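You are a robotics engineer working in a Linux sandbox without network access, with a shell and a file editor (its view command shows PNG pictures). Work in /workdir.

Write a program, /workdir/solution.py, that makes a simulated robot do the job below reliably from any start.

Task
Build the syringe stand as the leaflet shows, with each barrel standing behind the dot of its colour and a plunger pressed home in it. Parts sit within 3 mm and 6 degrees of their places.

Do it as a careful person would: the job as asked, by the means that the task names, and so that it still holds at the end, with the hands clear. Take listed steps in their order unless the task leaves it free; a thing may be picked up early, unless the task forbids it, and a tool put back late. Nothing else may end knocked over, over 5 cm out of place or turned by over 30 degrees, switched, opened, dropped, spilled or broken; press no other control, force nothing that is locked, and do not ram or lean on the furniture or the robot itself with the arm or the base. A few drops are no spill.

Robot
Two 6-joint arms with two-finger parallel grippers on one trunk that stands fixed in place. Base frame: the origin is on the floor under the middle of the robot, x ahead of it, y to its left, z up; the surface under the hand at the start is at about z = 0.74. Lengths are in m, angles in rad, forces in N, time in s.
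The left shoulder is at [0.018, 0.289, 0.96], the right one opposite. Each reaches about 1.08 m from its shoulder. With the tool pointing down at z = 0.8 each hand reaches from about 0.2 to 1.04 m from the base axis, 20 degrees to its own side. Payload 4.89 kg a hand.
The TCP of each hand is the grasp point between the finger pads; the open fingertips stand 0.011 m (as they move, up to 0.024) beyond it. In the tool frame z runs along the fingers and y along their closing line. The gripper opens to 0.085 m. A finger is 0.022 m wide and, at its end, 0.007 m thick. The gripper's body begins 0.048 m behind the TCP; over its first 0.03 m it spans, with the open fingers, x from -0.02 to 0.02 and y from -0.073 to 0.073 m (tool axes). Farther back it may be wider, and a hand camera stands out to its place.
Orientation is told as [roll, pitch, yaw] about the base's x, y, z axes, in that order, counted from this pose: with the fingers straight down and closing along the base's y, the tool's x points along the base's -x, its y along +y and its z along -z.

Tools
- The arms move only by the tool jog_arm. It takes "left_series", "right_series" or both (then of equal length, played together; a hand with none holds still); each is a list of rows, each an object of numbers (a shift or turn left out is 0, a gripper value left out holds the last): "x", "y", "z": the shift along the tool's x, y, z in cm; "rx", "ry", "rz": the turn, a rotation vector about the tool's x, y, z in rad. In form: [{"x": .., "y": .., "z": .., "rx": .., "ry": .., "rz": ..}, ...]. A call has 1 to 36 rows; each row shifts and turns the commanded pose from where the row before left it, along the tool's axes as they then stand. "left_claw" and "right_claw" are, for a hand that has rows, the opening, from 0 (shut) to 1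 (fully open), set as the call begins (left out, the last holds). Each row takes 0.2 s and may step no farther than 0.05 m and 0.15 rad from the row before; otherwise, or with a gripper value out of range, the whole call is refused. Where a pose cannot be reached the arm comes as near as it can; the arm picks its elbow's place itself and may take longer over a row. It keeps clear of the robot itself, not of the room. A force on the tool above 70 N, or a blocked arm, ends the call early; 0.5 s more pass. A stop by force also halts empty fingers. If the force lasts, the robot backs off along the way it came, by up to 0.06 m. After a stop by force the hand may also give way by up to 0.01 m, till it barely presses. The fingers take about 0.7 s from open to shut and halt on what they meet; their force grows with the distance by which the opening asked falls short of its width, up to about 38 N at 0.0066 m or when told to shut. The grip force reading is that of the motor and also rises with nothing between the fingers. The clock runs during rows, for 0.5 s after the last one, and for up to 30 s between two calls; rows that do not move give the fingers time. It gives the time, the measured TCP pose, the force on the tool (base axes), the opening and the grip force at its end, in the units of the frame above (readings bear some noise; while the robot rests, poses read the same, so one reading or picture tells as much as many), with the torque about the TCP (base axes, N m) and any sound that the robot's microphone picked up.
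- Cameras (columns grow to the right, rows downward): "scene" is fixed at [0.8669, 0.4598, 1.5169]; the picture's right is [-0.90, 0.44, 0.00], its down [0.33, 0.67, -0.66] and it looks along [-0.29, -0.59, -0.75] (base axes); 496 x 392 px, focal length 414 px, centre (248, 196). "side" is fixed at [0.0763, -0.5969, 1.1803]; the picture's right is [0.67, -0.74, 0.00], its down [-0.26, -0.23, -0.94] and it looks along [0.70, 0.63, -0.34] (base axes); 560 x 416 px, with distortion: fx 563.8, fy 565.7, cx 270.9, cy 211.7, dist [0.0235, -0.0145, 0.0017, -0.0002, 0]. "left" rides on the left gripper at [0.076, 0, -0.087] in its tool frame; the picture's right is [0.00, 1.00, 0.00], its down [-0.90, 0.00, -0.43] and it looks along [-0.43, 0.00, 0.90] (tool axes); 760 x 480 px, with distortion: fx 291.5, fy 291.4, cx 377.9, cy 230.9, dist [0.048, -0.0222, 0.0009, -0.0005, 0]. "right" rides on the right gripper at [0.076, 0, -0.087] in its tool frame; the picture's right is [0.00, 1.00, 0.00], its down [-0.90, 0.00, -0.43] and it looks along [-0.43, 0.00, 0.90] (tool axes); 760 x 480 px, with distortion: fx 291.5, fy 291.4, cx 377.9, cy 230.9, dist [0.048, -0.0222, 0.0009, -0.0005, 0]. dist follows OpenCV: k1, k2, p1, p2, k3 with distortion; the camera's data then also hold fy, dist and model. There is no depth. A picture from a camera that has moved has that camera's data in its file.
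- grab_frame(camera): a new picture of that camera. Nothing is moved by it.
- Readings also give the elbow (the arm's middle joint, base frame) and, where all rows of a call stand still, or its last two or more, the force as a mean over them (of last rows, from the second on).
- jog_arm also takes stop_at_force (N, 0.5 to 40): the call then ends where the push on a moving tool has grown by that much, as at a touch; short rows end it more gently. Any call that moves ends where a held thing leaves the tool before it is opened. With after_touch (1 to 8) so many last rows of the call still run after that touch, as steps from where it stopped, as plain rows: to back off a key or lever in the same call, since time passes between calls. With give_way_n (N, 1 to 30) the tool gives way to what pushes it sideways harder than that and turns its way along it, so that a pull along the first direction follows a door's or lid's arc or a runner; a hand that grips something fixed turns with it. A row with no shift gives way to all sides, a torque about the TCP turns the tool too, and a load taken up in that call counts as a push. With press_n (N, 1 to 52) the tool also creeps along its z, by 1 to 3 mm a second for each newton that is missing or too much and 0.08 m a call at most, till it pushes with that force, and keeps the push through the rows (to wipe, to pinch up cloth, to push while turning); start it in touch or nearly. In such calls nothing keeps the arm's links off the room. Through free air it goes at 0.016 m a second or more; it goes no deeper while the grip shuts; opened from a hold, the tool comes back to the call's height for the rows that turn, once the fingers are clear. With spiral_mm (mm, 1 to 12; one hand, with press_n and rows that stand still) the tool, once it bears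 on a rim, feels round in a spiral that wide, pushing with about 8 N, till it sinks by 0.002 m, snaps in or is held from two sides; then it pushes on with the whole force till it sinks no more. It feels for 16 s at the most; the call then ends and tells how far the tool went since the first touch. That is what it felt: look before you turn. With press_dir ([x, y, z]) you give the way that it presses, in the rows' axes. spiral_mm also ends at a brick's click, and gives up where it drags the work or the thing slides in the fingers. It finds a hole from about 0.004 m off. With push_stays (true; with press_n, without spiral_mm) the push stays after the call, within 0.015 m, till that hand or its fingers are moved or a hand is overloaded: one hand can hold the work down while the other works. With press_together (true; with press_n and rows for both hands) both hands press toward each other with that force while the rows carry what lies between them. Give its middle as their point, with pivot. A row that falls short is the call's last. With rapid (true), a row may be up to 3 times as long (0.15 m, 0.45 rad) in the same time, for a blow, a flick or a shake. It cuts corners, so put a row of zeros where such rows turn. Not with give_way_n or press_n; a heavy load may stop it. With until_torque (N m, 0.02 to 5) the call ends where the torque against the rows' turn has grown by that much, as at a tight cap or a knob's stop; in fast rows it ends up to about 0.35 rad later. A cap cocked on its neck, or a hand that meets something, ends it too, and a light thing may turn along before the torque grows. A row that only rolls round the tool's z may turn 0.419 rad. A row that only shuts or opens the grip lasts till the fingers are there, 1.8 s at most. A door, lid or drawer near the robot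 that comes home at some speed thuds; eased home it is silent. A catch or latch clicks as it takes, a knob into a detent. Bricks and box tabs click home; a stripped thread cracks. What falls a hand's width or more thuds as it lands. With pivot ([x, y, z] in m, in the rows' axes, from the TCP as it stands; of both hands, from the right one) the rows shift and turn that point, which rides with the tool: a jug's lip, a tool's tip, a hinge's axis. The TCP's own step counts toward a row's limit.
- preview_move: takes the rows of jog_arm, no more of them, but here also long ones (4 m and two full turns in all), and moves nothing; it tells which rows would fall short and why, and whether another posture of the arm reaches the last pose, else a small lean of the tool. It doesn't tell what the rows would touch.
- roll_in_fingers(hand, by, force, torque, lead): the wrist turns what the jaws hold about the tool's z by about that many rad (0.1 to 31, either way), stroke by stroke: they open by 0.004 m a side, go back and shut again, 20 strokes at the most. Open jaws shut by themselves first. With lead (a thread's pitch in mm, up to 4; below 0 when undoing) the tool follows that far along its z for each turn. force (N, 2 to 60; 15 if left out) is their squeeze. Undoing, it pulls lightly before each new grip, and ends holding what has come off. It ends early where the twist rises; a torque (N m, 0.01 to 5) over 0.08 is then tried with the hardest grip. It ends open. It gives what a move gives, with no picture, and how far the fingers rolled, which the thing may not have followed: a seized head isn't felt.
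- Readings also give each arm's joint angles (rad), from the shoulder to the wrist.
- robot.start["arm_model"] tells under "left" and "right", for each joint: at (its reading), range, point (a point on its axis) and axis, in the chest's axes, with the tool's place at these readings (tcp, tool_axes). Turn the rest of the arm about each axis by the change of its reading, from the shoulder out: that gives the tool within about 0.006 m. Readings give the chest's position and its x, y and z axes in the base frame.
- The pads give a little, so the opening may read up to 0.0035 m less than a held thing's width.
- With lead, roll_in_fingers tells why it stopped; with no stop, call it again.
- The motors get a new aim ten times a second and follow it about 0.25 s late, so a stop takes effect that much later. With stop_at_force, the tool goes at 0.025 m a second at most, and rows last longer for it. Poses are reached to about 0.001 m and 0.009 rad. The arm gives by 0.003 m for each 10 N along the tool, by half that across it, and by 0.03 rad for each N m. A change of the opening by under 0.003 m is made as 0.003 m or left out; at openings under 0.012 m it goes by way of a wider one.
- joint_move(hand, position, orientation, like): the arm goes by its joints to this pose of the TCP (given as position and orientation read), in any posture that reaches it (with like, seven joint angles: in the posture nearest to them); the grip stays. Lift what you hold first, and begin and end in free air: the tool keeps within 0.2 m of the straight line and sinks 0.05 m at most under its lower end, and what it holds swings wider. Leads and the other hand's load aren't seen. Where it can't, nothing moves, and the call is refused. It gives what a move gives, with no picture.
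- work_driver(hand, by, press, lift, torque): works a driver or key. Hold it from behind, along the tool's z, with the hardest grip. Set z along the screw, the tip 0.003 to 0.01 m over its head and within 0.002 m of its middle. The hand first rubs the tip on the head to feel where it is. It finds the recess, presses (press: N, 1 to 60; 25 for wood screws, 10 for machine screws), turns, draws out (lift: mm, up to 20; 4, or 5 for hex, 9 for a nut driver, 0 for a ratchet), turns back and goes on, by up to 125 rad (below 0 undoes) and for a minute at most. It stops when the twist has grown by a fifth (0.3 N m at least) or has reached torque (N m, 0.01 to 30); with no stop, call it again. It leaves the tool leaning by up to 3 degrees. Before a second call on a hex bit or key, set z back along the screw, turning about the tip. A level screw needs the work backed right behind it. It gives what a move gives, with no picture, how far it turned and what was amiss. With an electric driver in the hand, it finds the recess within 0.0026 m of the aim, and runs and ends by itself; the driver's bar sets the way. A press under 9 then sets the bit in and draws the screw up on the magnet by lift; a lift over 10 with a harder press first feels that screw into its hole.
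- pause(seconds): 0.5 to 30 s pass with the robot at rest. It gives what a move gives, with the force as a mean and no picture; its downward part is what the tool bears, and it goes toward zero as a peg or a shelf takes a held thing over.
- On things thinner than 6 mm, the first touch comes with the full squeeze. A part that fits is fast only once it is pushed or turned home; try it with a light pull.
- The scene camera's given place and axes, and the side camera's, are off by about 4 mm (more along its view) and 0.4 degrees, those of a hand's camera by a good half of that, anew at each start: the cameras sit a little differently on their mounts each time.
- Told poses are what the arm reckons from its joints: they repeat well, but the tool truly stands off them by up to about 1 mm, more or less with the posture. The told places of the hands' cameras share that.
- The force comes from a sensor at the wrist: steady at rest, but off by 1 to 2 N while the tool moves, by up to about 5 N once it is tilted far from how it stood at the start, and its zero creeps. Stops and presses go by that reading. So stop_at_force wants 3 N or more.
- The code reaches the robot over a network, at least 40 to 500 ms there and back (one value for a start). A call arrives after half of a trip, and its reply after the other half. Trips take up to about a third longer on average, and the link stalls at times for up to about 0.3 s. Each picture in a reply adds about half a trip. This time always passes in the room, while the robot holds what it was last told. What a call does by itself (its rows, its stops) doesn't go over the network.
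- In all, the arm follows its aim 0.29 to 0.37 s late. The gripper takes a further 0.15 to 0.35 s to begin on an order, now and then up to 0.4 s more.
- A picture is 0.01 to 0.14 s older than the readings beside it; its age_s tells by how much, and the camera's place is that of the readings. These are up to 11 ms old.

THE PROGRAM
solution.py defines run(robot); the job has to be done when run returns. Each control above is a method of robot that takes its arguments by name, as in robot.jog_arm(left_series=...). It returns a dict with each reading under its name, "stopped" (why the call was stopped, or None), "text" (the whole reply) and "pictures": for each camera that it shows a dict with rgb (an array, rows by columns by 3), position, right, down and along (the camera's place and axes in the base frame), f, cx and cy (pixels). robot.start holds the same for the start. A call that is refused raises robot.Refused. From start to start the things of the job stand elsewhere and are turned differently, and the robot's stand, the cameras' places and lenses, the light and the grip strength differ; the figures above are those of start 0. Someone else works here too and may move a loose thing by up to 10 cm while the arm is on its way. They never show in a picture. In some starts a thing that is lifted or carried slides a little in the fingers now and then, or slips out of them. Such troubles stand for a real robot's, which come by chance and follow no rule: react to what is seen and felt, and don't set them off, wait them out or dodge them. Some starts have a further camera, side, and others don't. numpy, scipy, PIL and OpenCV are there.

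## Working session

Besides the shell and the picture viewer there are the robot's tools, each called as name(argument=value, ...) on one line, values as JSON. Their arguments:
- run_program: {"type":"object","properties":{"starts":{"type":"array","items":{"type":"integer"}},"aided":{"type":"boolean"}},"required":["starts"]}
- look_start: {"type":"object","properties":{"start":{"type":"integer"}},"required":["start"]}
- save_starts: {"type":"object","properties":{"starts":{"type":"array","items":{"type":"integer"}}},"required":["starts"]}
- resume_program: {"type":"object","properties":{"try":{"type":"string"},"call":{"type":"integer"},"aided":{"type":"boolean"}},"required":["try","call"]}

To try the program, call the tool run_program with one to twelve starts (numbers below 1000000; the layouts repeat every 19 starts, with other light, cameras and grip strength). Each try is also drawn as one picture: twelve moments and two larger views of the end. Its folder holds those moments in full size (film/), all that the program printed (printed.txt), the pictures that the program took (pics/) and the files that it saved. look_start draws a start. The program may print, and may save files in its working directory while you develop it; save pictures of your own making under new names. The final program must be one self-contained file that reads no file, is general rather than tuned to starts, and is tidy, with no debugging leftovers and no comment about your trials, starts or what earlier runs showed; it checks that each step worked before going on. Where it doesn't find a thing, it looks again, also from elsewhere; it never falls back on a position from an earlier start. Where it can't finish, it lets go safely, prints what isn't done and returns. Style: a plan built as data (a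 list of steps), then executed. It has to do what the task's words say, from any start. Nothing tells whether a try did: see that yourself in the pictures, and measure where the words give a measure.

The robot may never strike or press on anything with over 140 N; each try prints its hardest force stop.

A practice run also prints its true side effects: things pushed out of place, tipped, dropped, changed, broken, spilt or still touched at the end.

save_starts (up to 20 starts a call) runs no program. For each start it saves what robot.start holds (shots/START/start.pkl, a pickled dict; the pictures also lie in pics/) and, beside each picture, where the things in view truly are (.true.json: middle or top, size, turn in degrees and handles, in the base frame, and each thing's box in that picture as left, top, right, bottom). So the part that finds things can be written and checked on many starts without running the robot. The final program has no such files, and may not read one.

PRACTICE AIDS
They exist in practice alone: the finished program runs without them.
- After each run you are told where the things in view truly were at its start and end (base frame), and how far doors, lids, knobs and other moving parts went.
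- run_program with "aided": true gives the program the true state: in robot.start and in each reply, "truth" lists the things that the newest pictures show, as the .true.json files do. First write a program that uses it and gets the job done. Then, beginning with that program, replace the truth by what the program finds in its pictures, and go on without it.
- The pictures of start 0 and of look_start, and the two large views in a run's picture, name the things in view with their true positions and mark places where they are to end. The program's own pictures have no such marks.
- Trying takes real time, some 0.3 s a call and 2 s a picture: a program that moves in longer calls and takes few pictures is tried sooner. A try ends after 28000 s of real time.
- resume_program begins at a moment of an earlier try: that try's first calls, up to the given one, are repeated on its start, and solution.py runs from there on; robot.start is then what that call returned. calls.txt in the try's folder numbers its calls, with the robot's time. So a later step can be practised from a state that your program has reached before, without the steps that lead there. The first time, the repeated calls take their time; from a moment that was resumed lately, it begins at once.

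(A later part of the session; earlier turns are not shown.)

```bash
cd /workdir/dev/src; cat -n 10_geometry.py; cat -n 20_shapes.py
```

```text
     1	"""Builds the syringe stand: two posts, the rail, four barrels and four plungers.
     2	
     3	The hand cameras find the things by colour and then fit models of their edges. Grips are chosen by a search over
     4	tilts and directions of the hand that weighs the room round it and the reach of the arm.
     5	Lengths are in m, angles in rad, forces in N; poses are 4 x 4 matrices.
     6	"""
     7	import itertools
     8	from dataclasses import dataclass, field
     9	from functools import cached_property, lru_cache
    10	
    11	import cv2
    12	import numpy as np
    13	from scipy.spatial import KDTree
    14	from scipy.spatial.transform import Rotation
    15	
    16	# ---------------------------------------------------------------------------------------------------- poses
    17	
    18	UP = np.array([0.0, 0.0, 1.0])
    19	FINGERS_DOWN = np.diag([-1.0, 1.0, -1.0])
    20	DEG = np.pi / 180
    21	
    22	
    23	def frame(position=(0, 0, 0), axes=np.eye(3)):
    24	    pose = np.eye(4)
    25	    pose[:3, :3], pose[:3, 3] = axes, position
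    26	    return pose
    27	
    28	
    29	def level(x, y, z, yaw=0.0):
    30	    c, s = np.cos(yaw), np.sin(yaw)
    31	    return frame((x, y, z), [[c, -s, 0], [s, c, 0], [0, 0, 1]])
    32	
    33	
    34	def nudge(change):
    35	    """The pose for a shift (first three numbers) and a rotation vector (last three)."""
    36	    return frame(change[:3], Rotation.from_rotvec(change[3:]).as_matrix())
    37	
    38	
    39	def inverse(pose):
    40	    return frame(-pose[:3, :3].T @ pose[:3, 3], pose[:3, :3].T)
    41	
    42	
    43	def carry(pose, points):
    44	    return np.asarray(points) @ pose[:3, :3].T + pose[:3, 3]
    45	
    46	
    47	def shifted(pose, by):
    48	    return frame(pose[:3, 3] + by, pose[:3, :3])
    49	
    50	
    51	def raised(pose, by):
    52	    return shifted(pose, UP * by)
    53	
    54	
    55	def backed(pose, by):
    56	    return shifted(pose, -pose[:3, 2] * by)
    57	
    58	
    59	def yaw_of(pose):
    60	    return np.arctan2(pose[1, 0], pose[0, 0])
    61	
    62	
    63	def lean_of(pose):
    64	    return np.arccos(np.clip(pose[2, 2], -1, 1))
    65	
    66	
    67	def wrap(angle, period=2 * np.pi):
    68	    return (angle + period / 2) % period - period / 2
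    69	
    70	
    71	def apart(a, b):
    72	    return np.linalg.norm(a[:3, 3] - b[:3, 3])
    73	
    74	
    75	def turn_between(a, b):
    76	    return np.arccos(np.clip((np.trace(a[:3, :3].T @ b[:3, :3]) - 1) / 2, -1, 1))
    77	
    78	
    79	def tool_pose(position, angles):
    80	    return frame(position, Rotation.from_euler("xyz", angles).as_matrix() @ FINGERS_DOWN)
    81	
    82	
    83	def tool_angles(pose):
    84	    axes = pose[:3, :3] @ FINGERS_DOWN
    85	    return np.array([np.arctan2(axes[2, 1], axes[2, 2]), -np.arcsin(np.clip(axes[2, 0], -1, 1)), yaw_of(axes)])
    86	
    87	
    88	def aimed(point, tilt, heading, ahead):
    89	    """The tool leans by tilt toward the heading, and the point lies so far ahead of the TCP."""
    90	    return backed(tool_pose(point, (0, -tilt, heading)), ahead)
    91	
    92	
    93	def between(a, b, step, turn):
    94	    """Poses from a (left out) to b; the wrist never turns through its rear, where its joint ends."""
    95	    start, end = tool_angles(a), tool_angles(b)
    96	    count = max(1, int(np.ceil(max(apart(a, b) / step, np.abs(end - start).sum() / turn) - 1e-6)))
    97	    return [tool_pose(a[:3, 3] + (b[:3, 3] - a[:3, 3]) * k, start + (end - start) * k)
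    98	            for k in np.arange(1, count + 1) / count]
    99	
   100	
   101	def along(corners, step, turn):
   102	    return [pose for a, b in zip(corners, corners[1:]) for pose in between(a, b, step, turn)]
   103	
   104	
   105	def spaced(low, high, step):
   106	    return np.linspace(low, high, max(2, int(np.ceil((high - low) / step)) + 1))
   107	
   108	
     1	# ---------------------------------------------------------------------------------------------------- the kit
     2	
     3	TABLE = 0.74
     4	CLEAR_HEIGHT = TABLE + 0.16         # above all parts, wherever they stand
     5	SLAB = 0.036                        # height of the base and of the drying blocks
     6	HOLE_ROW, DOT_ROW, DOT_RADIUS = 0.010, -0.0237, 0.0077
     7	POST_HOLES = (-0.112, 0.112)
     8	BARREL_HOLES = (-0.069, -0.023, 0.023, 0.069)
     9	COLOURS = ("red", "yellow", "green", "blue")
    10	REST_HEIGHT = 0.012
    11	LEAFLET_LEAN = 25 * DEG
    12	
    13	# Height of each part's foot over the table once it is built in.
    14	SEATED = {"post": 0.026, "rail": 0.078, "barrel": 0.007, "plunger": 0.040}
    15	# The places in a drying block: kind, x, y, height of the foot, turn.
    16	BLOCK_SLOTS = (("post", 0.0, -0.052, 0.026, 0.0),
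    17	               ("barrel", 0.025, 0.002, 0.007, 90 * DEG), ("barrel", -0.025, 0.052, 0.007, 0.0),
    18	               ("plunger", -0.025, 0.002, 0.004, 0.0), ("plunger", 0.025, 0.052, 0.004, 0.0))
    19	
    20	
    21	@dataclass(frozen=True, eq=False)
    22	class Solid:
    23	    """A box, or a drum round its z axis that may be oval and may widen toward its top."""
    24	    pose: np.ndarray
    25	    half: np.ndarray
    26	    round: bool = False
    27	    flare: float = 1.0
    28	
    29	
    30	def box(x, y, z):
    31	    low, high = np.array([x, y, z], float).T
    32	    return Solid(frame((low + high) / 2), (high - low) / 2)
    33	
    34	
    35	def drum(low, high, radius, across=None, flare=1.0):
    36	    return Solid(frame((0, 0, (low + high) / 2)), np.array([radius, across or radius, (high - low) / 2]), True, flare)
    37	
    38	
    39	def leaflet_face(width=0.42, length=0.292):
    40	    foot = nudge([0, 0, 0, -LEAFLET_LEAN, 0, 0])
    41	    return Solid(foot @ frame((0, 0.001, length / 2)), np.array([width / 2, 0.001, length / 2]))
    42	
    43	
    44	SOLIDS = {
    45	    "base": [box((-0.13, 0.13), (-0.0425, 0.0425), (0, SLAB))],
    46	    "block": [box((-0.0475, 0.0475), (-0.0725, 0.0725), (0, SLAB))],
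    47	    "rail": [box((-0.127, 0.127), (-0.017, 0.017), (0, 0.010))],
    48	    "rest": [box((x - 0.006, x + 0.006), (-0.03, 0.03), (0, REST_HEIGHT)) for x in (-0.092, 0.092)]
    49	            + [box((-0.086, 0.086), (-0.006, 0.006), (0, 0.004))],
    50	    "leaflet": [leaflet_face()],
    51	    "post": [drum(0, 0.010, 0.0048), drum(0.010, 0.052, 0.0088), drum(0.052, 0.0611, 0.0048)],
    52	    "barrel": [drum(0, 0.020, 0.0007, flare=4), drum(0.020, 0.030, 0.0047), drum(0.030, 0.1133, 0.0081),
    53	               drum(0.1133, 0.1152, 0.0168, 0.0104)],
    54	    "plunger": [drum(0, 0.008, 0.0068), box((-0.0065, 0.0065), (-0.0007, 0.0007), (0.008, 0.098)),
    55	                box((-0.0007, 0.0007), (-0.0065, 0.0065), (0.008, 0.098)), drum(0.0982, 0.1007, 0.0095)],
    56	}
    57	LENGTH = {"post": 0.0615, "rail": 0.010, "barrel": 0.115, "plunger": 0.1005}
    58	GRIP_WIDTH = {"post": 0.018, "rail": 0.034, "barrel": 0.0174, "plunger": 0.0127}
    59	FLANGE_WIDTH = 0.0208
    60	# Circles on top faces (holes, dots, the bore): x, y, z, radius.
    61	RINGS = {
    62	    "base": [(x, DOT_ROW, SLAB, DOT_RADIUS) for x in BARREL_HOLES],
    63	    "block": [(x, y, SLAB, 0.0078 if kind == "plunger" else 0.0056) for kind, x, y, _, _ in BLOCK_SLOTS],
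    64	    "rail": [(x, 0, 0.010, 0.0097) for x in BARREL_HOLES] + [(x, 0, 0.010, 0.006) for x in POST_HOLES],
    65	    "barrel": [(0, 0, 0.115, 0.0078)],
    66	}
    67	
    68	
    69	def placed_solids(kind, pose):
    70	    return [Solid(pose @ s.pose, s.half, s.round, s.flare) for s in SOLIDS[kind]]
    71	
    72	
    73	@dataclass(eq=False)
    74	class Thing:
    75	    """Its place is counted from its holder (a block, the base, a barrel, a hand), or else from the robot."""
    76	    kind: str
    77	    place: np.ndarray
    78	    holder: object = None
    79	    colour: str = ""
    80	    stands: list = field(default_factory=list)      # the holders and places that it may have dropped into
    81	
    82	    @property
    83	    def pose(self):
    84	        return self.holder.pose @ self.place if self.holder else self.place
    85	
    86	    @property
    87	    def middle(self):
    88	        return carry(self.pose, LENGTH.get(self.kind, SLAB) / 2 * UP)
    89	
    90	    @property
    91	    def name(self):
    92	        return f"{self.colour} {self.kind}".strip()
    93	
    94	    @property
    95	    def tone(self):
    96	        """What colour it is found by; the rest is found by the rail on it."""
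    97	        return self.colour or ("rail" if self.kind == "rest" else self.kind)
    98	
    99	    @property
   100	    def solids(self):
   101	        return placed_solids(self.kind, self.pose)
   102	
   103	    @property
   104	    def stand(self):
   105	        """The base or the block that it stands in, if any."""
   106	        if not isinstance(self.holder, Thing):
   107	            return None
   108	        return self.holder if self.holder.kind in ("base", "block") else self.holder.stand
   109	
   110	    @property
   111	    def in_barrel(self):
   112	        return isinstance(self.holder, Thing) and self.holder.kind == "barrel"
   113	
   114	    def put(self, pose, holder):
   115	        place = inverse(holder.pose) @ pose if holder else pose
   116	        self.holder, self.place = holder, frame(place[:3, 3], Rotation.from_matrix(place[:3, :3]).as_matrix())
   117	
   118	    def rides_on(self, other):
   119	        return self is other or self.holder is other or (isinstance(self.holder, Thing) and self.holder.rides_on(other))
   120	
   121	
   122	def solids_of(things, but=None):
   123	    return [solid for thing in things if thing is not but for solid in thing.solids]
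   124	
   125	
   126	@lru_cache(None)
   127	def skin(kind):
   128	    """Points on the surface of a thing, for telling how near the hand comes."""
   129	    points = []
   130	    for solid in SOLIDS[kind]:
   131	        a, b, c = solid.half
   132	        if solid.round:
   133	            turns = np.linspace(0, 2 * np.pi, 20 if c < 0.002 else 10, endpoint=False)
   134	            grid = [(a * np.cos(t), b * np.sin(t), z) for t in turns for z in spaced(-c, c, 0.008)] + [(0, 0, c)]
   135	        else:
   136	            step = {"leaflet": 0.015, "rail": 0.005}.get(kind, 0.008)
   137	            grid = itertools.product(spaced(-a, a, step), spaced(-b, b, step),
   138	                                     spaced(-c, c, step) if c > SLAB else [c])
   139	        points.append(carry(solid.pose, list(grid)))
   140	    return np.vstack(points)
   141	
   142	
   143	# ---------------------------------------------------------------------------------------------------- the hand's shape
   144	
   145	FULL_OPENING = 0.0853
   146	FINGERTIP = 0.024                   # beyond the TCP, with the jaws nearly shut
   147	
   148	
   149	def link(start, end, half_width, half_thickness):
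   150	    """A bar between two points (y, z) of the tool's middle plane."""
   151	    (y0, z0), (y1, z1) = start, end
   152	    pose = nudge([0, (y0 + y1) / 2, (z0 + z1) / 2, np.arctan2(y0 - y1, z1 - z0), 0, 0])
   153	    return Solid(pose, np.array([half_width, half_thickness, np.hypot(y1 - y0, z1 - z0) / 2 + half_thickness * 0.8]))
   154	
   155	
   156	@lru_cache(64)
   157	def hand_solids(opening):
   158	    """The half of the gripper on the side of +y, in the tool frame; the other half mirrors it."""
   159	    pad = opening / 2
   160	    swing = pad - 0.0057
   161	    joint = (0.0132 + swing, -0.0775 + np.sqrt(0.0575 ** 2 - swing ** 2))
   162	    z = joint[1] + 0.0335
   163	    crank = 0.67 - 0.8 * opening / FULL_OPENING
   164	    return [box((-0.011, 0.011), (pad, pad + 0.008), (z - 0.0265, z + 0.011)),
   165	            box((-0.0075, 0.0075), (pad + 0.006, pad + 0.0135), (z - 0.03, z + 0.005)),
   166	            box((-0.0135, 0.0135), (pad + 0.002, pad + 0.030), (z - 0.046, z - 0.030)),
   167	            link((0.0132, -0.0775), joint, 0.0185, 0.006),
   168	            link((0.0306 + 0.0318 * np.cos(crank), -0.0835 + 0.0318 * np.sin(crank)), (pad + 0.0255, z - 0.039),
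   169	                 0.0145, 0.0065),
   170	            box((-0.015, 0.015), (0, 0.024), (-0.075, -0.048)),
   171	            box((-0.015, 0.015), (0, 0.056), (-0.098, -0.062)),
   172	            box((-0.038, 0.038), (0, 0.038), (-0.30, -0.095)),
   173	            box((-0.056, -0.03), (0, 0.014), (-0.12, -0.08)),
   174	            Solid(nudge([0.082, 0, -0.0995, 0, -25.5 * DEG, 0]), np.array([0.0135, 0.0135, 0.0125])),
   175	            box((0.035, 0.07), (0, 0.006), (-0.13, -0.105))]
   176	
   177	
   178	def gripper_solids(pose, opening):
   179	    """The fingers and the palm, which the hand's own camera sees."""
   180	    return [Solid(pose @ level(0, 0, 0, turn) @ half.pose, half.half)
   181	            for half in hand_solids(round(opening, 3))[:7] for turn in (0, np.pi)]
   182	
   183	
   184	def rod_solid(start, end, radius):
   185	    axes = Rotation.align_vectors([end - start], [UP])[0].as_matrix()
   186	    return Solid(frame((start + end) / 2, axes), np.array([radius, radius, np.linalg.norm(end - start) / 2]), True)
   187	
   188	
   189	def box_gap(points, solids):
   190	    """The least distance from the points to the boxes round the solids; below zero inside."""
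   191	    if not len(points):
   192	        return np.inf
   193	    poses, halves = np.array([s.pose for s in solids]), np.array([s.half for s in solids])
   194	    beyond = np.abs((points[None] - poses[:, None, :3, 3]) @ poses[:, :3, :3]) - halves[:, None]
   195	    return (np.linalg.norm(np.maximum(beyond, 0), axis=2) + np.minimum(beyond.max(axis=2), 0)).min()
   196	
   197	
   198	def touch(one, other):
   199	    return min(box_gap(carry(a.pose, skin(a.kind)), b.solids) for a, b in ((one, other), (other, one))) < 0.005
   200	
   201	
   202	def lowest(pose, solids):
   203	    rows, halves = pose[2] @ np.array([s.pose for s in solids]), np.array([s.half for s in solids])
   204	    return (rows[:, 3] - (np.abs(rows[:, :3]) * halves).sum(axis=1)).min()
   205	
   206	
   207	def hand_low(pose, opening, load=()):
   208	    """The height of the lowest point of the hand and its load."""
   209	    half = hand_solids(round(opening, 3))
   210	    return min(lowest(pose, half + list(load)), lowest(pose * (1, -1, 1, 1), half))
   211	
   212	
   213	def rod_gap(points, start, end):
   214	    along = np.clip((points - start) @ (end - start) / ((end - start) @ (end - start)), 0, 1)
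   215	    return np.linalg.norm(points - start - along[:, None] * (end - start), axis=1).min()
   216	
   217	
   218	class Arm:
   219	    """The build of one arm: how far it reaches and where its wrist and forearm then lie."""
   220	
   221	    def __init__(self, model, chest):
   222	        point, axis = np.array(model["point"]) + chest, np.array(model["axis"])
   223	        across = axis[1]
   224	        in_plane = point - np.outer(point @ across, across)
   225	        self.shoulder = point[0]
   226	        self.upper, self.fore = np.linalg.norm(in_plane[3] - in_plane[1]), np.linalg.norm(in_plane[4] - in_plane[3])
   227	        self.aside = (point[5] - point[0]) @ across
   228	        self.wrist = abs((point[6] - point[5]) @ axis[5])
   229	        self.tool = abs((np.array(model["tcp"]) + chest - point[5]) @ axis[6])
   230	
   231	    def posture(self, pose):
   232	        """The reach to spare at this tool pose (below zero: out of reach), and the links as (start, end, radius)."""
   233	        centre = pose[:3, 3] - self.tool * pose[:3, 2]
   234	        out = centre - self.shoulder
   235	        distance = np.hypot(out[0], out[1])
   236	        if distance < 0.24:
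   237	            return -1.0, []
   238	        heading = np.arctan2(out[1], out[0]) - np.arcsin(self.aside / distance)
   239	        across = np.array([-np.sin(heading), np.cos(heading), 0])
   240	        forward = np.cross(pose[:3, 2], across)
   241	        yaw = tool_angles(pose)[2]
   242	        if np.linalg.norm(forward) < 0.45 or max(abs(yaw - heading), abs(yaw)) > 160 * DEG:
   243	            return -1.0, []
   244	        forward /= np.linalg.norm(forward)
   245	        bend = centre - self.wrist * forward
   246	        end = bend - self.aside * across
   247	        span = np.linalg.norm(end - self.shoulder)
   248	        spare = min(self.upper + self.fore - span, span - 0.25)
   249	        if spare < 0:
   250	            return spare, []
   251	        line = (end - self.shoulder) / span
   252	        foot = (self.upper ** 2 - self.fore ** 2 + span ** 2) / (2 * span)
   253	        elbow = self.shoulder + foot * line + np.sqrt(max(self.upper ** 2 - foot ** 2, 0)) * np.cross(line, across)
   254	        return spare, [(centre + 0.02 * forward, bend - 0.02 * forward, 0.045),
   255	                       (bend, end - 0.15 * self.aside * across, 0.045), (end, elbow, 0.045)]
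   256	
   257	
```

```bash
cd /workdir/dev/src; cat -n 30_planning.py; cat -n 40_camera.py
```

```text
     1	# ---------------------------------------------------------------------------------------------------- room and reach
     2	
     3	MIN_REACH, MIN_GAP = 0.012, 0.002
     4	APPROACH = 0.045                    # the last stretch to a part, along the fingers
     5	HOVER = 0.008                       # of a part's foot over the hole that it goes into
     6	# How far a part is lifted to be free of a block; how high over its seat its foot meets the first hole.
     7	DRAW_OUT = {"post": 0.018, "rail": 0.02, "barrel": 0.037, "plunger": 0.04}
     8	ENTRY = {"post": 0.010, "rail": 0.0095, "barrel": 0.081, "plunger": 0.082}
     9	JAW_PLAY = {"post": 0.014, "rail": 0.016, "barrel": 0.011, "plunger": 0.013}
    10	TIP_GRIPS = ((2.0, 65, 0.0205), (2.1, 60, 0.0215), (2.2, 70, 0.020), (2.4, 55, 0.0225))     # cost, tilt, point ahead
    11	PUSH_LEANS = ((0, 0), (0, 20), (0, -20), (0, 35), (0, -35), (20, 0), (-20, 0), (30, 0), (-30, 0))     # roll, tilt
    12	
    13	
    14	class Room:
    15	    """Tells how much room a hand has among some things, between two side bounds and beside the other arm's rods.
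    16	    The slack is added to all margins."""
    17	
    18	    def __init__(self, things, sides, rods, slack):
    19	        self.points = np.vstack([carry(t.pose, skin(t.kind)) for t in things] + [np.zeros((0, 3))])
    20	        self.solids, self.sides, self.rods, self.slack = solids_of(things), sides, rods, slack
    21	
    22	    def gap(self, pose, opening, load=()):
    23	        local = (self.points - pose[:3, 3]) @ pose[:3, :3]
    24	        near = local[(np.abs(local) < (0.17, 0.12, 0.3)).all(axis=1) & (local[:, 2] < 0.17)]
    25	        gap = box_gap(near, load) if load else np.inf
    26	        near = near[(near[:, 2] < 0.06) & (near[:, 0] < 0.13)]
    27	        near[:, 1] = np.abs(near[:, 1])
    28	        return min(gap, box_gap(near, hand_solids(round(opening, 3))), hand_low(pose, opening, load) - TABLE + 0.002)
    29	
    30	    def arm_gap(self, pose, links):
    31	        """The room of wrist and forearm, less the margin that they need beyond the hand's."""
    32	        gap = min(min(z - TABLE, y - self.sides[0], self.sides[1] - y) - radius for *ends, radius in links for _, y, z in ends)
    33	        for start, end, radius in links if len(self.points) else ():
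    34	            gap = min(gap, rod_gap(self.points, start, end) - radius)
    35	        own = [(np.linspace(start, end, 8), radius) for start, end, radius in links + [(pose[:3, 3], links[0][0], 0.07)]]
    36	        for (points, thickness), (start, end, radius) in itertools.product(own, self.rods):
    37	            gap = min(gap, rod_gap(points, start, end) - radius - thickness)
    38	        return gap - 0.012
    39	
    40	    def margins(self, arm, stations, load=()):
    41	        """The least room and the least reach to spare over stations (pose, opening)."""
    42	        postures = [arm.posture(pose) for pose, _ in stations]
    43	        reach = min(spare for spare, _ in postures)
    44	        if reach < 0:
    45	            return -1.0, reach
    46	        gap = np.inf
    47	        for pose, opening in stations:
    48	            gap = min(gap, self.gap(pose, opening, load)) if gap > -MIN_GAP else gap
    49	        for (pose, _), (_, links) in zip(stations, postures):
    50	            gap = min(gap, self.arm_gap(pose, links)) if gap > -MIN_GAP else gap
    51	        return gap + self.slack, reach + self.slack
    52	
    53	    def slide_out(self, part):
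    54	        """The shortest level shift after which a part can be lifted without catching on anything."""
    55	        points, best = carry(part.pose, skin(part.kind)) + 0.002 * UP, (-np.inf, 0 * UP)
    56	        least = min(box_gap(points, self.solids), 0.003) - 0.0015
    57	        for distance, heading in itertools.product((0, 0.008, 0.02, 0.04, 0.07, 0.11), range(0, 360, 20)):
    58	            shift, cost = distance * level(0, 0, 0, heading * DEG)[:3, 0], 0.02 * distance
    59	            if part.holder or best[0] >= 0.005 - cost:
    60	                break
    61	            if all(box_gap(points + share * shift, self.solids) > least for share in np.linspace(0, 1, 8)):
    62	                gap = min(box_gap(points + shift + height * UP, self.solids) for height in spaced(0.012, 0.12, 0.008))
    63	                best = max(best, (min(gap, 0.005) - cost, shift), key=lambda option: option[0])
    64	        return best[1]
    65	
    66	
    67	def risk(gap, reach):
    68	    if gap < MIN_GAP or reach < MIN_REACH:
    69	        return np.inf
    70	    return 3 * np.exp(-(gap - MIN_GAP) / 0.0025) + 2 * np.exp(-(reach - MIN_REACH) / 0.015)
    71	
    72	
    73	# ---------------------------------------------------------------------------------------------------- grips
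    74	
    75	@lru_cache(None)
    76	def plain_grips(kind):
    77	    """Grips as (cost, tool pose in the part's frame at heading zero), cheapest first. Barrels and plungers are taken by
    78	    their shafts, with the hand leaning so that the fingers pass under the flange or thumb disc. The dear grips, with
    79	    the very fingertips, are for parts that lie flat."""
    80	    if kind == "rail":
    81	        grips = [(cost + abs(tilt) / 40 + abs(x) / 0.06, aimed((x, 0, 0.005), tilt * DEG, 0, ahead + slope * abs(tilt)))
    82	                 for cost, ahead, slope in ((0, 0.015, 0.00007), (2, 0.020, 0.00018))
    83	                 for tilt in (0, -15, 15, -30, 30, -40) for x in (0, -0.023, 0.023, -0.046, 0.046)]
    84	        return sorted(grips, key=lambda grip: grip[0])
    85	    tilts, best, ahead = ((10, 20, 30, 40), 30, 0.010) if kind == "post" else ((35, 40, 45, 50, 55), 48, 0.012)
    86	    options = sorted((abs(tilt - best) / 30, tilt, ahead) for tilt in tilts) + list(TIP_GRIPS)
    87	    return [(cost, aimed((0, 0, grip_height(kind, tilt * DEG)), tilt * DEG, 0, ahead)) for cost, tilt, ahead in options]
    88	
    89	
    90	@lru_cache(None)
    91	def carrying_grips(kind):
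    92	    """Grips that serve only to move a lying part to where it is easier to take."""
    93	    if kind == "rail":
    94	        return plain_grips(kind)
    95	    return sorted(((abs(tilt - 90) / 30 + abs(share - 0.6) + 300 * (ahead - 0.018),
    96	                    aimed((0, 0, share * LENGTH[kind]), tilt * DEG, 0, ahead + 0.0001 * abs(tilt - 90)) @ level(0, 0, 0, flip))
    97	                   for tilt in (90, 70, 110, 50, 130) for share in (0.35, 0.5, 0.65, 0.8) for ahead in (0.018, 0.021) for flip in (0, np.pi)),
    98	                  key=lambda grip: grip[0])
    99	
   100	
   101	def turning_grips():
   102	    """Grips as (cost, tool pose, width) on a barrel in the stand: from above across its flange, else on its shaft."""
   103	    return ([(abs(tilt) / 40, aimed((0, 0, LENGTH["barrel"] - 0.001), tilt * DEG, turn, 0.012), FLANGE_WIDTH)
   104	             for tilt in range(-45, 46, 15) for turn in (0, np.pi)]
   105	            + [(cost, level(0, 0, 0, turn * DEG) @ grip, GRIP_WIDTH["barrel"])
   106	               for cost, grip in plain_grips("barrel")[-len(TIP_GRIPS):] for turn in range(0, 360, 15)])
   107	
   108	
   109	def grip_height(kind, tilt):
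   110	    if kind == "post":
   111	        return 0.035
   112	    overhang = {"barrel": 0.0123, "plunger": 0.0101}[kind]
   113	    return LENGTH[kind] - 0.0025 - (0.011 / np.cos(tilt) + overhang) / np.tan(tilt)
   114	
   115	
   116	def release_height(kind, grip):
   117	    """How far over its seat a part is let go, so that the fingers stay off the rail or the flange below."""
   118	    floor = {"barrel": ENTRY["barrel"], "plunger": ENTRY["plunger"]}.get(kind)
   119	    if floor is None:
   120	        return 0.0
   121	    return max(0.0, floor + 0.004 - lowest(grip, hand_solids(round(GRIP_WIDTH[kind], 3))[:1]))
   122	
   123	
   124	def pick_stations(kind, tool, slide):
   125	    wide, shut = GRIP_WIDTH[kind] + JAW_PLAY[kind], GRIP_WIDTH[kind]
   126	    return ([(backed(tool, APPROACH * k / 4), wide) for k in range(5)] + [(raised(backed(tool, APPROACH), 0.025), wide)]
   127	            + [(pose, shut) for pose in between(tool, shifted(tool, slide), 0.015, 1)]
   128	            + [(shifted(tool, slide + height * UP), shut) for height in (0.015, 0.03, 0.06)])
   129	
   130	
   131	def way_out(kind, tool):
   132	    """How the opened hand leaves a part. From a barrel it goes level, so that the flange rides down the fingers."""
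   133	    if kind != "barrel":
   134	        return [backed(tool, APPROACH)]
   135	    back = -tool[:3, 2] * (1, 1, 0)
   136	    clear = shifted(tool, 0.028 * back / np.linalg.norm(back))
   137	    return [clear, backed(clear, 0.025)]
   138	
   139	
   140	def place_stations(kind, seat, grip):
   141	    wide, shut = GRIP_WIDTH[kind] + JAW_PLAY[kind] * 0.7, GRIP_WIDTH[kind]
   142	    tool = raised(seat @ grip, release_height(kind, grip))
   143	    return ([(tool, wide), (tool, shut), (raised(tool, 0.015), shut)]
   144	            + [(pose, wide) for pose in along([tool] + way_out(kind, tool), 0.015, 0.1)]
   145	            + [(raised(seat @ grip, ENTRY[kind] + HOVER + 0.012), shut)])
   146	
   147	
   148	def seat_turns(kind):
   149	    """The turns about its axis at which a part sits as the leaflet shows."""
   150	    return (0.0, np.pi) if kind in ("rail", "barrel") else np.arange(0, 360, 15) * DEG
   151	
   152	
   153	def placing_risk(arm, room, kind, seat, grip):
   154	    """The best (cost, turn of the seat) for building in a part that is held so."""
   155	    best = (np.inf, 0.0)
   156	    options = [(heading_cost(arm, seat @ level(0, 0, 0, turn) @ grip, kind), turn) for turn in seat_turns(kind)]
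   157	    for cost, turn in sorted(options):
   158	        if cost < best[0]:
   159	            stations = place_stations(kind, seat @ level(0, 0, 0, turn), grip)
   160	            best = min(best, (cost + risk(*room.margins(arm, stations)), turn))
   161	    return best
   162	
   163	
   164	def heading_cost(arm, tool, kind):
   165	    """Against a twisted wrist, and against one that crosses to the other arm's side."""
   166	    out = tool[:3, 3] - arm.shoulder
   167	    twist = abs(wrap(tool_angles(tool)[2] - np.arctan2(out[1], out[0]) / 2))
   168	    crossing = max(0, -np.sign(arm.shoulder[1]) * backed(tool, arm.tool)[1, 3] - 0.03)
   169	    return (0.3 if kind == "rail" else 0.8) * twist ** 2 + 60 * crossing ** 2 + 4 * (twist > (150 if kind == "rail" else 95) * DEG)
   170	
   171	
   172	def choose_grip(hands, room, part, seat, whim=lambda: 0):
   173	    """The best hand and grip for taking the part and, if a seat is given, for building it in there."""
   174	    kind, slide, best = part.kind, room.slide_out(part), (np.inf, None, None)
   175	    pose = raised(part.pose, max(0, TABLE - lowest(part.pose, SOLIDS[kind])))
   176	    turns = (0.0, np.pi) if kind == "rail" else np.arange(0, 360, 15 if kind != "barrel" else 7.5) * DEG
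   177	    if kind != "rail" and lean_of(pose) > 45 * DEG:
   178	        turns = np.arctan2(-pose[2, 1], -pose[2, 0]) + np.array([0, -10, 10, -20, 20, -32, 32]) * DEG
   179	    for (cost, plain), hand in itertools.product(carrying_grips(kind) if seat is None else plain_grips(kind), hands):
   180	        placing = 0 if seat is None else None
   181	        cost += 2 * abs(pose[1, 3] - hand.arm.shoulder[1]) * (kind != "rail")
   182	        for turn in turns:
   183	            grip = level(0, 0, 0, turn) @ plain
   184	            total = cost + heading_cost(hand.arm, pose @ grip, kind) + whim()
   185	            if total < best[0]:
   186	                total += risk(*room.margins(hand.arm, pick_stations(kind, pose @ grip, slide)))
   187	            if total < best[0]:
   188	                if placing is None or seat is not None and kind in ("rail", "barrel"):
   189	                    placing = placing_risk(hand.arm, room, kind, seat, grip)[0]
   190	                if total + placing < best[0]:
   191	                    best = (total + placing, hand, grip)
   192	    return best[1:]
   193	
   194	
   195	def ways_to_room(hands, room, part):
   196	    """The few level shifts that give a lying part most room, each with a cost. Sideways it may roll, so that is kept short."""
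   197	    steps, radius, height = SPINES[part.kind]
   198	    axis, middle = part.pose[:3, 0 if part.kind == "rail" else 2], carry(part.pose, height * UP)
   199	    heading, spine = np.arctan2(axis[1], axis[0]), middle + np.outer(steps, axis)
   200	
   201	    def freedom(way):
   202	        gaps = np.linalg.norm(spine[:, None, :2] + way[:2] - room.points[:, :2], axis=2).min(axis=1, initial=0.05)
   203	        far = min(np.linalg.norm((middle + way - hand.arm.shoulder)[:2]) for hand in hands)
   204	        return gaps.mean() - 0.1 * abs(far - 0.65), gaps.min()
   205	
   206	    least = min(freedom(0 * UP)[1], radius + 0.003) - 0.002
   207	    ways = [level(0, 0, 0, heading + turn * DEG)[:3, 0] * distance for turn in range(0, 360, 15)
   208	            for distance in ((0.02, 0.05, 0.09) if abs(np.sin(turn * DEG)) < 0.3 else (0.015,))]
   209	    ways = [way for way in ways if min(freedom(way * share)[1] for share in (0.3, 0.6, 1)) > least]
   210	    return sorted(((-100 * freedom(way)[0], way) for way in ways), key=lambda option: option[0])[:10]
   211	
   212	
   213	def choose_push(hands, room, part, whim):
   214	    """The best hand, tool pose and stroke for pushing a lying part toward more room with the shut fingertips."""
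   215	    own, options = Room([part], room.sides, (), 0), []
   216	    for (cost, way), aside in itertools.product(ways_to_room(hands, room, part), (0, -0.007, 0.007, -0.04, 0.04)):
   217	        path = line_frame(part.middle * (1, 1, 0), way / np.linalg.norm(way)) @ frame((0, aside, 0))
   218	        ahead, beside, _ = carry(inverse(path), own.points).T
   219	        if not (np.abs(beside) < 0.005).any():
   220	            continue
   221	        tip, stroke = carry(path, (ahead[np.abs(beside) < 0.016].min() - 0.017, 0, 0)), way + 0.008 * path[:3, 0]
   222	        for hand, (roll, tilt), turn in itertools.product(hands, PUSH_LEANS, range(0, 360, 30)):
   223	            tool = backed(tool_pose(tip, (roll * DEG, -tilt * DEG, yaw_of(path) + turn * DEG)), FINGERTIP)
   224	            price = cost + 30 * abs(aside) + np.hypot(roll, tilt) / 30 + 0.3 * (turn % 90 > 0) + heading_cost(hand.arm, tool, "rail")
   225	            options.append((price + whim(), hand, raised(tool, TABLE + 0.0025 - hand_low(tool, 0.0)), stroke))
   226	    best = (np.inf, None, None, None)
   227	    for cost, hand, tool, stroke in sorted(options, key=lambda option: option[0]):
   228	        if cost < best[0] and room.gap(tool, 0.0) > 0 and own.gap(tool, 0.0) > MIN_GAP:
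   229	            stations = [(shifted(tool, stroke * k / 4 + lift * UP), 0.0) for lift in (0, 0.03) for k in range(5)]
   230	            best = min(best, (cost + risk(*room.margins(hand.arm, stations)), hand, tool, stroke), key=lambda option: option[0])
   231	    return best[1:]
   232	
   233	
     1	# ---------------------------------------------------------------------------------------------------- pictures
     2	
     3	# Colours as tones (see View.tones) less those of the table, which cancels the light: the middle and the width of each.
     4	TONES = {
     5	    "table": ((0, 0, 0), (0.07, 0.05, 0.6)),
     6	    "base": ((-0.14, -0.55, -0.25), (0.11, 0.17, 0.4)),
     7	    "block": ((-0.41, -0.03, -0.4), (0.09, 0.06, 0.35)),
     8	    "rail": ((0.1, -0.75, -1.25), (0.17, 0.3, 0.4)),
     9	    "leaflet": ((-0.31, -0.11, 0.1), (0.07, 0.06, 0.35)),
    10	    "post": ((0.2, -0.95, -1.3), (0.18, 0.38, 0.55)),
    11	    "plunger": ((-0.3, -0.04, -0.15), (0.1, 0.07, 0.6)),
    12	    "red": ((1.5, -0.1, -1.2), (0.5, 0.4, 0.7)),
    13	    "yellow": ((-0.08, -1.8, -0.6), (0.15, 0.5, 0.45)),
    14	    "green": ((-1.5, -0.45, -1.0), (0.55, 0.25, 0.6)),
    15	    "blue": ((-0.35, 1.45, -1.2), (0.6, 0.5, 0.7)),
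    16	}
    17	
    18	
    19	def camera_pose(picture):
    20	    axes = np.column_stack([picture["right"], picture["down"], picture["along"]])
    21	    return frame(picture["position"], Rotation.from_matrix(axes).as_matrix())
    22	
    23	
    24	def first_hit(eye, rays, solids, swell=0.0):
    25	    """For each ray from the eye, the multiple of it at which it first meets one of the solids."""
    26	    nearest = np.full(len(rays), np.inf)
    27	    for solid in solids:
    28	        half = np.maximum(solid.half + swell, 1e-4)
    29	        start = (eye - solid.pose[:3, 3]) @ solid.pose[:3, :3] / half
    30	        along = rays @ solid.pose[:3, :3] / half + 1e-9
    31	        enter, leave = (-np.sign(along) - start) / along, (np.sign(along) - start) / along
    32	        if solid.round:
    33	            a, b = (along[:, :2] ** 2).sum(axis=1), along[:, :2] @ start[:2]
    34	            root = np.sqrt(np.maximum(b ** 2 - a * (start[:2] @ start[:2] - 1), 0))
    35	            enter[:, :2], leave[:, :2] = ((-b - root) / a)[:, None], ((-b + root) / a)[:, None]
    36	        enter, leave = enter.max(axis=1), leave.min(axis=1)
    37	        nearest = np.where((enter < leave) & (enter > 0), np.minimum(nearest, enter), nearest)
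    38	    return nearest
    39	
    40	
    41	class View:
    42	    """A picture from a hand camera, freed of distortion, with the parts of the robot that may show in it."""
    43	
    44	    def __init__(self, picture, hand, robot_solids):
    45	        self.hand, self.told, self.robot_solids = hand, camera_pose(picture), robot_solids
    46	        self.correction = np.eye(4)
    47	        self.focal = np.array([picture["f"], picture.get("fy", picture["f"])])
    48	        self.centre = np.array([picture["cx"], picture["cy"]]) - 0.5
    49	        self.size = np.array(picture["rgb"].shape[1::-1])
    50	        lens = np.array([[self.focal[0], 0, self.centre[0]], [0, self.focal[1], self.centre[1]], [0, 0, 1]])
    51	        maps = cv2.initUndistortRectifyMap(lens, np.array(picture.get("dist", np.zeros(5)), float), None, lens,
    52	                                           tuple(map(int, self.size)), cv2.CV_32FC1)
    53	        self.rgb = cv2.remap(np.float32(picture["rgb"]), *maps, cv2.INTER_CUBIC, borderMode=cv2.BORDER_REPLICATE)
    54	
    55	    @property
    56	    def pose(self):
    57	        return self.correction @ shifted(self.told, self.hand.arm_error) @ self.hand.mount_error
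    58	
    59	    @property
    60	    def eye(self):
    61	        return self.pose[:3, 3]
    62	
    63	    @cached_property
    64	    def tones(self):
    65	        """For each pixel the logarithms of red over green, of blue over green and of the brightness."""
    66	        logs = np.log(cv2.GaussianBlur(self.rgb, (0, 0), 0.8).clip(0) + 6)
    67	        return np.dstack([logs[..., 0] - logs[..., 1], logs[..., 2] - logs[..., 1], logs.mean(axis=2)])
    68	
    69	    def likeness(self, colour, pixels):
    70	        """From 0 to 1: how well the pixels agree with a colour."""
    71	        middle, width = np.float32(TONES[colour])
    72	        tones = look_up(self.tones, pixels) - self.hand.table_tone
    73	        if colour in COLOURS:       # these may show much stronger
    74	            tones[..., :2] /= np.maximum(tones[..., :2] @ middle[:2] / (middle[:2] @ middle[:2]), 1)[..., None]
    75	        return 1 / (1 + ((((tones - middle) / width) ** 2).sum(axis=-1) / 4) ** 3)
    76	
    77	    def project(self, points):
    78	        local = carry(inverse(self.pose), points)
    79	        return local[..., :2] / np.maximum(local[..., 2:], 1e-3) * self.focal + self.centre
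    80	
    81	    def inside(self, pixels):
    82	        return ((pixels >= 6) & (pixels <= self.size - 7)).all(axis=-1)
    83	
    84	    def sees(self, points, solids):
    85	        """Which of the points lie in the picture, hidden neither by the solids nor by the robot."""
    86	        rays = points - self.eye
    87	        return (self.inside(self.project(points)) & (first_hit(self.eye, rays, solids, -0.0003) > 0.998)
    88	                & (first_hit(self.eye, rays, self.robot_solids, 0.0005) > 1))
    89	
    90	    def depths(self, solids, swell=0.0):
    91	        """A picture, at a quarter of the size, of how far along the view the solids lie."""
    92	        pixels = np.dstack(np.meshgrid(*(np.arange(0, n, 4) for n in self.size)))
    93	        rays = np.dstack([(pixels - self.centre) / self.focal, np.ones(pixels.shape[:2])]).reshape(-1, 3) @ self.pose[:3, :3].T
    94	        return np.float32(np.minimum(first_hit(self.eye, rays, solids, swell), 2).reshape(pixels.shape[:2]))
    95	
    96	    def streaks(self):
    97	        """A picture that is 1 on narrow things which stand out from what is round them."""
    98	        round_about = cv2.medianBlur(np.uint8(self.rgb.clip(0, 255)), 2 * int(5.5 / max(0.15, self.eye[2] - TABLE)) + 1)
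    99	        ratio = (cv2.GaussianBlur(self.rgb, (0, 0), 0.8).clip(0) + 6) / (np.float32(round_about) + 6)
   100	        return np.minimum(np.linalg.norm(np.log(ratio), axis=2) / 0.25, 1) ** 2
   101	
   102	
   103	def look_up(image, pixels):
   104	    """The image's values at the pixels, for an array of pixels of any shape."""
   105	    flat = np.float32(pixels).reshape(-1, 2)
   106	    padded = np.resize(flat, (len(flat) // 1000 + 1, 1000, 2))
   107	    values = cv2.remap(image, padded, None, cv2.INTER_LINEAR, borderMode=cv2.BORDER_REPLICATE)
   108	    return values.reshape(-1, *image.shape[2:])[:len(flat)].reshape(*pixels.shape[:-1], *image.shape[2:])
   109	
   110	
```

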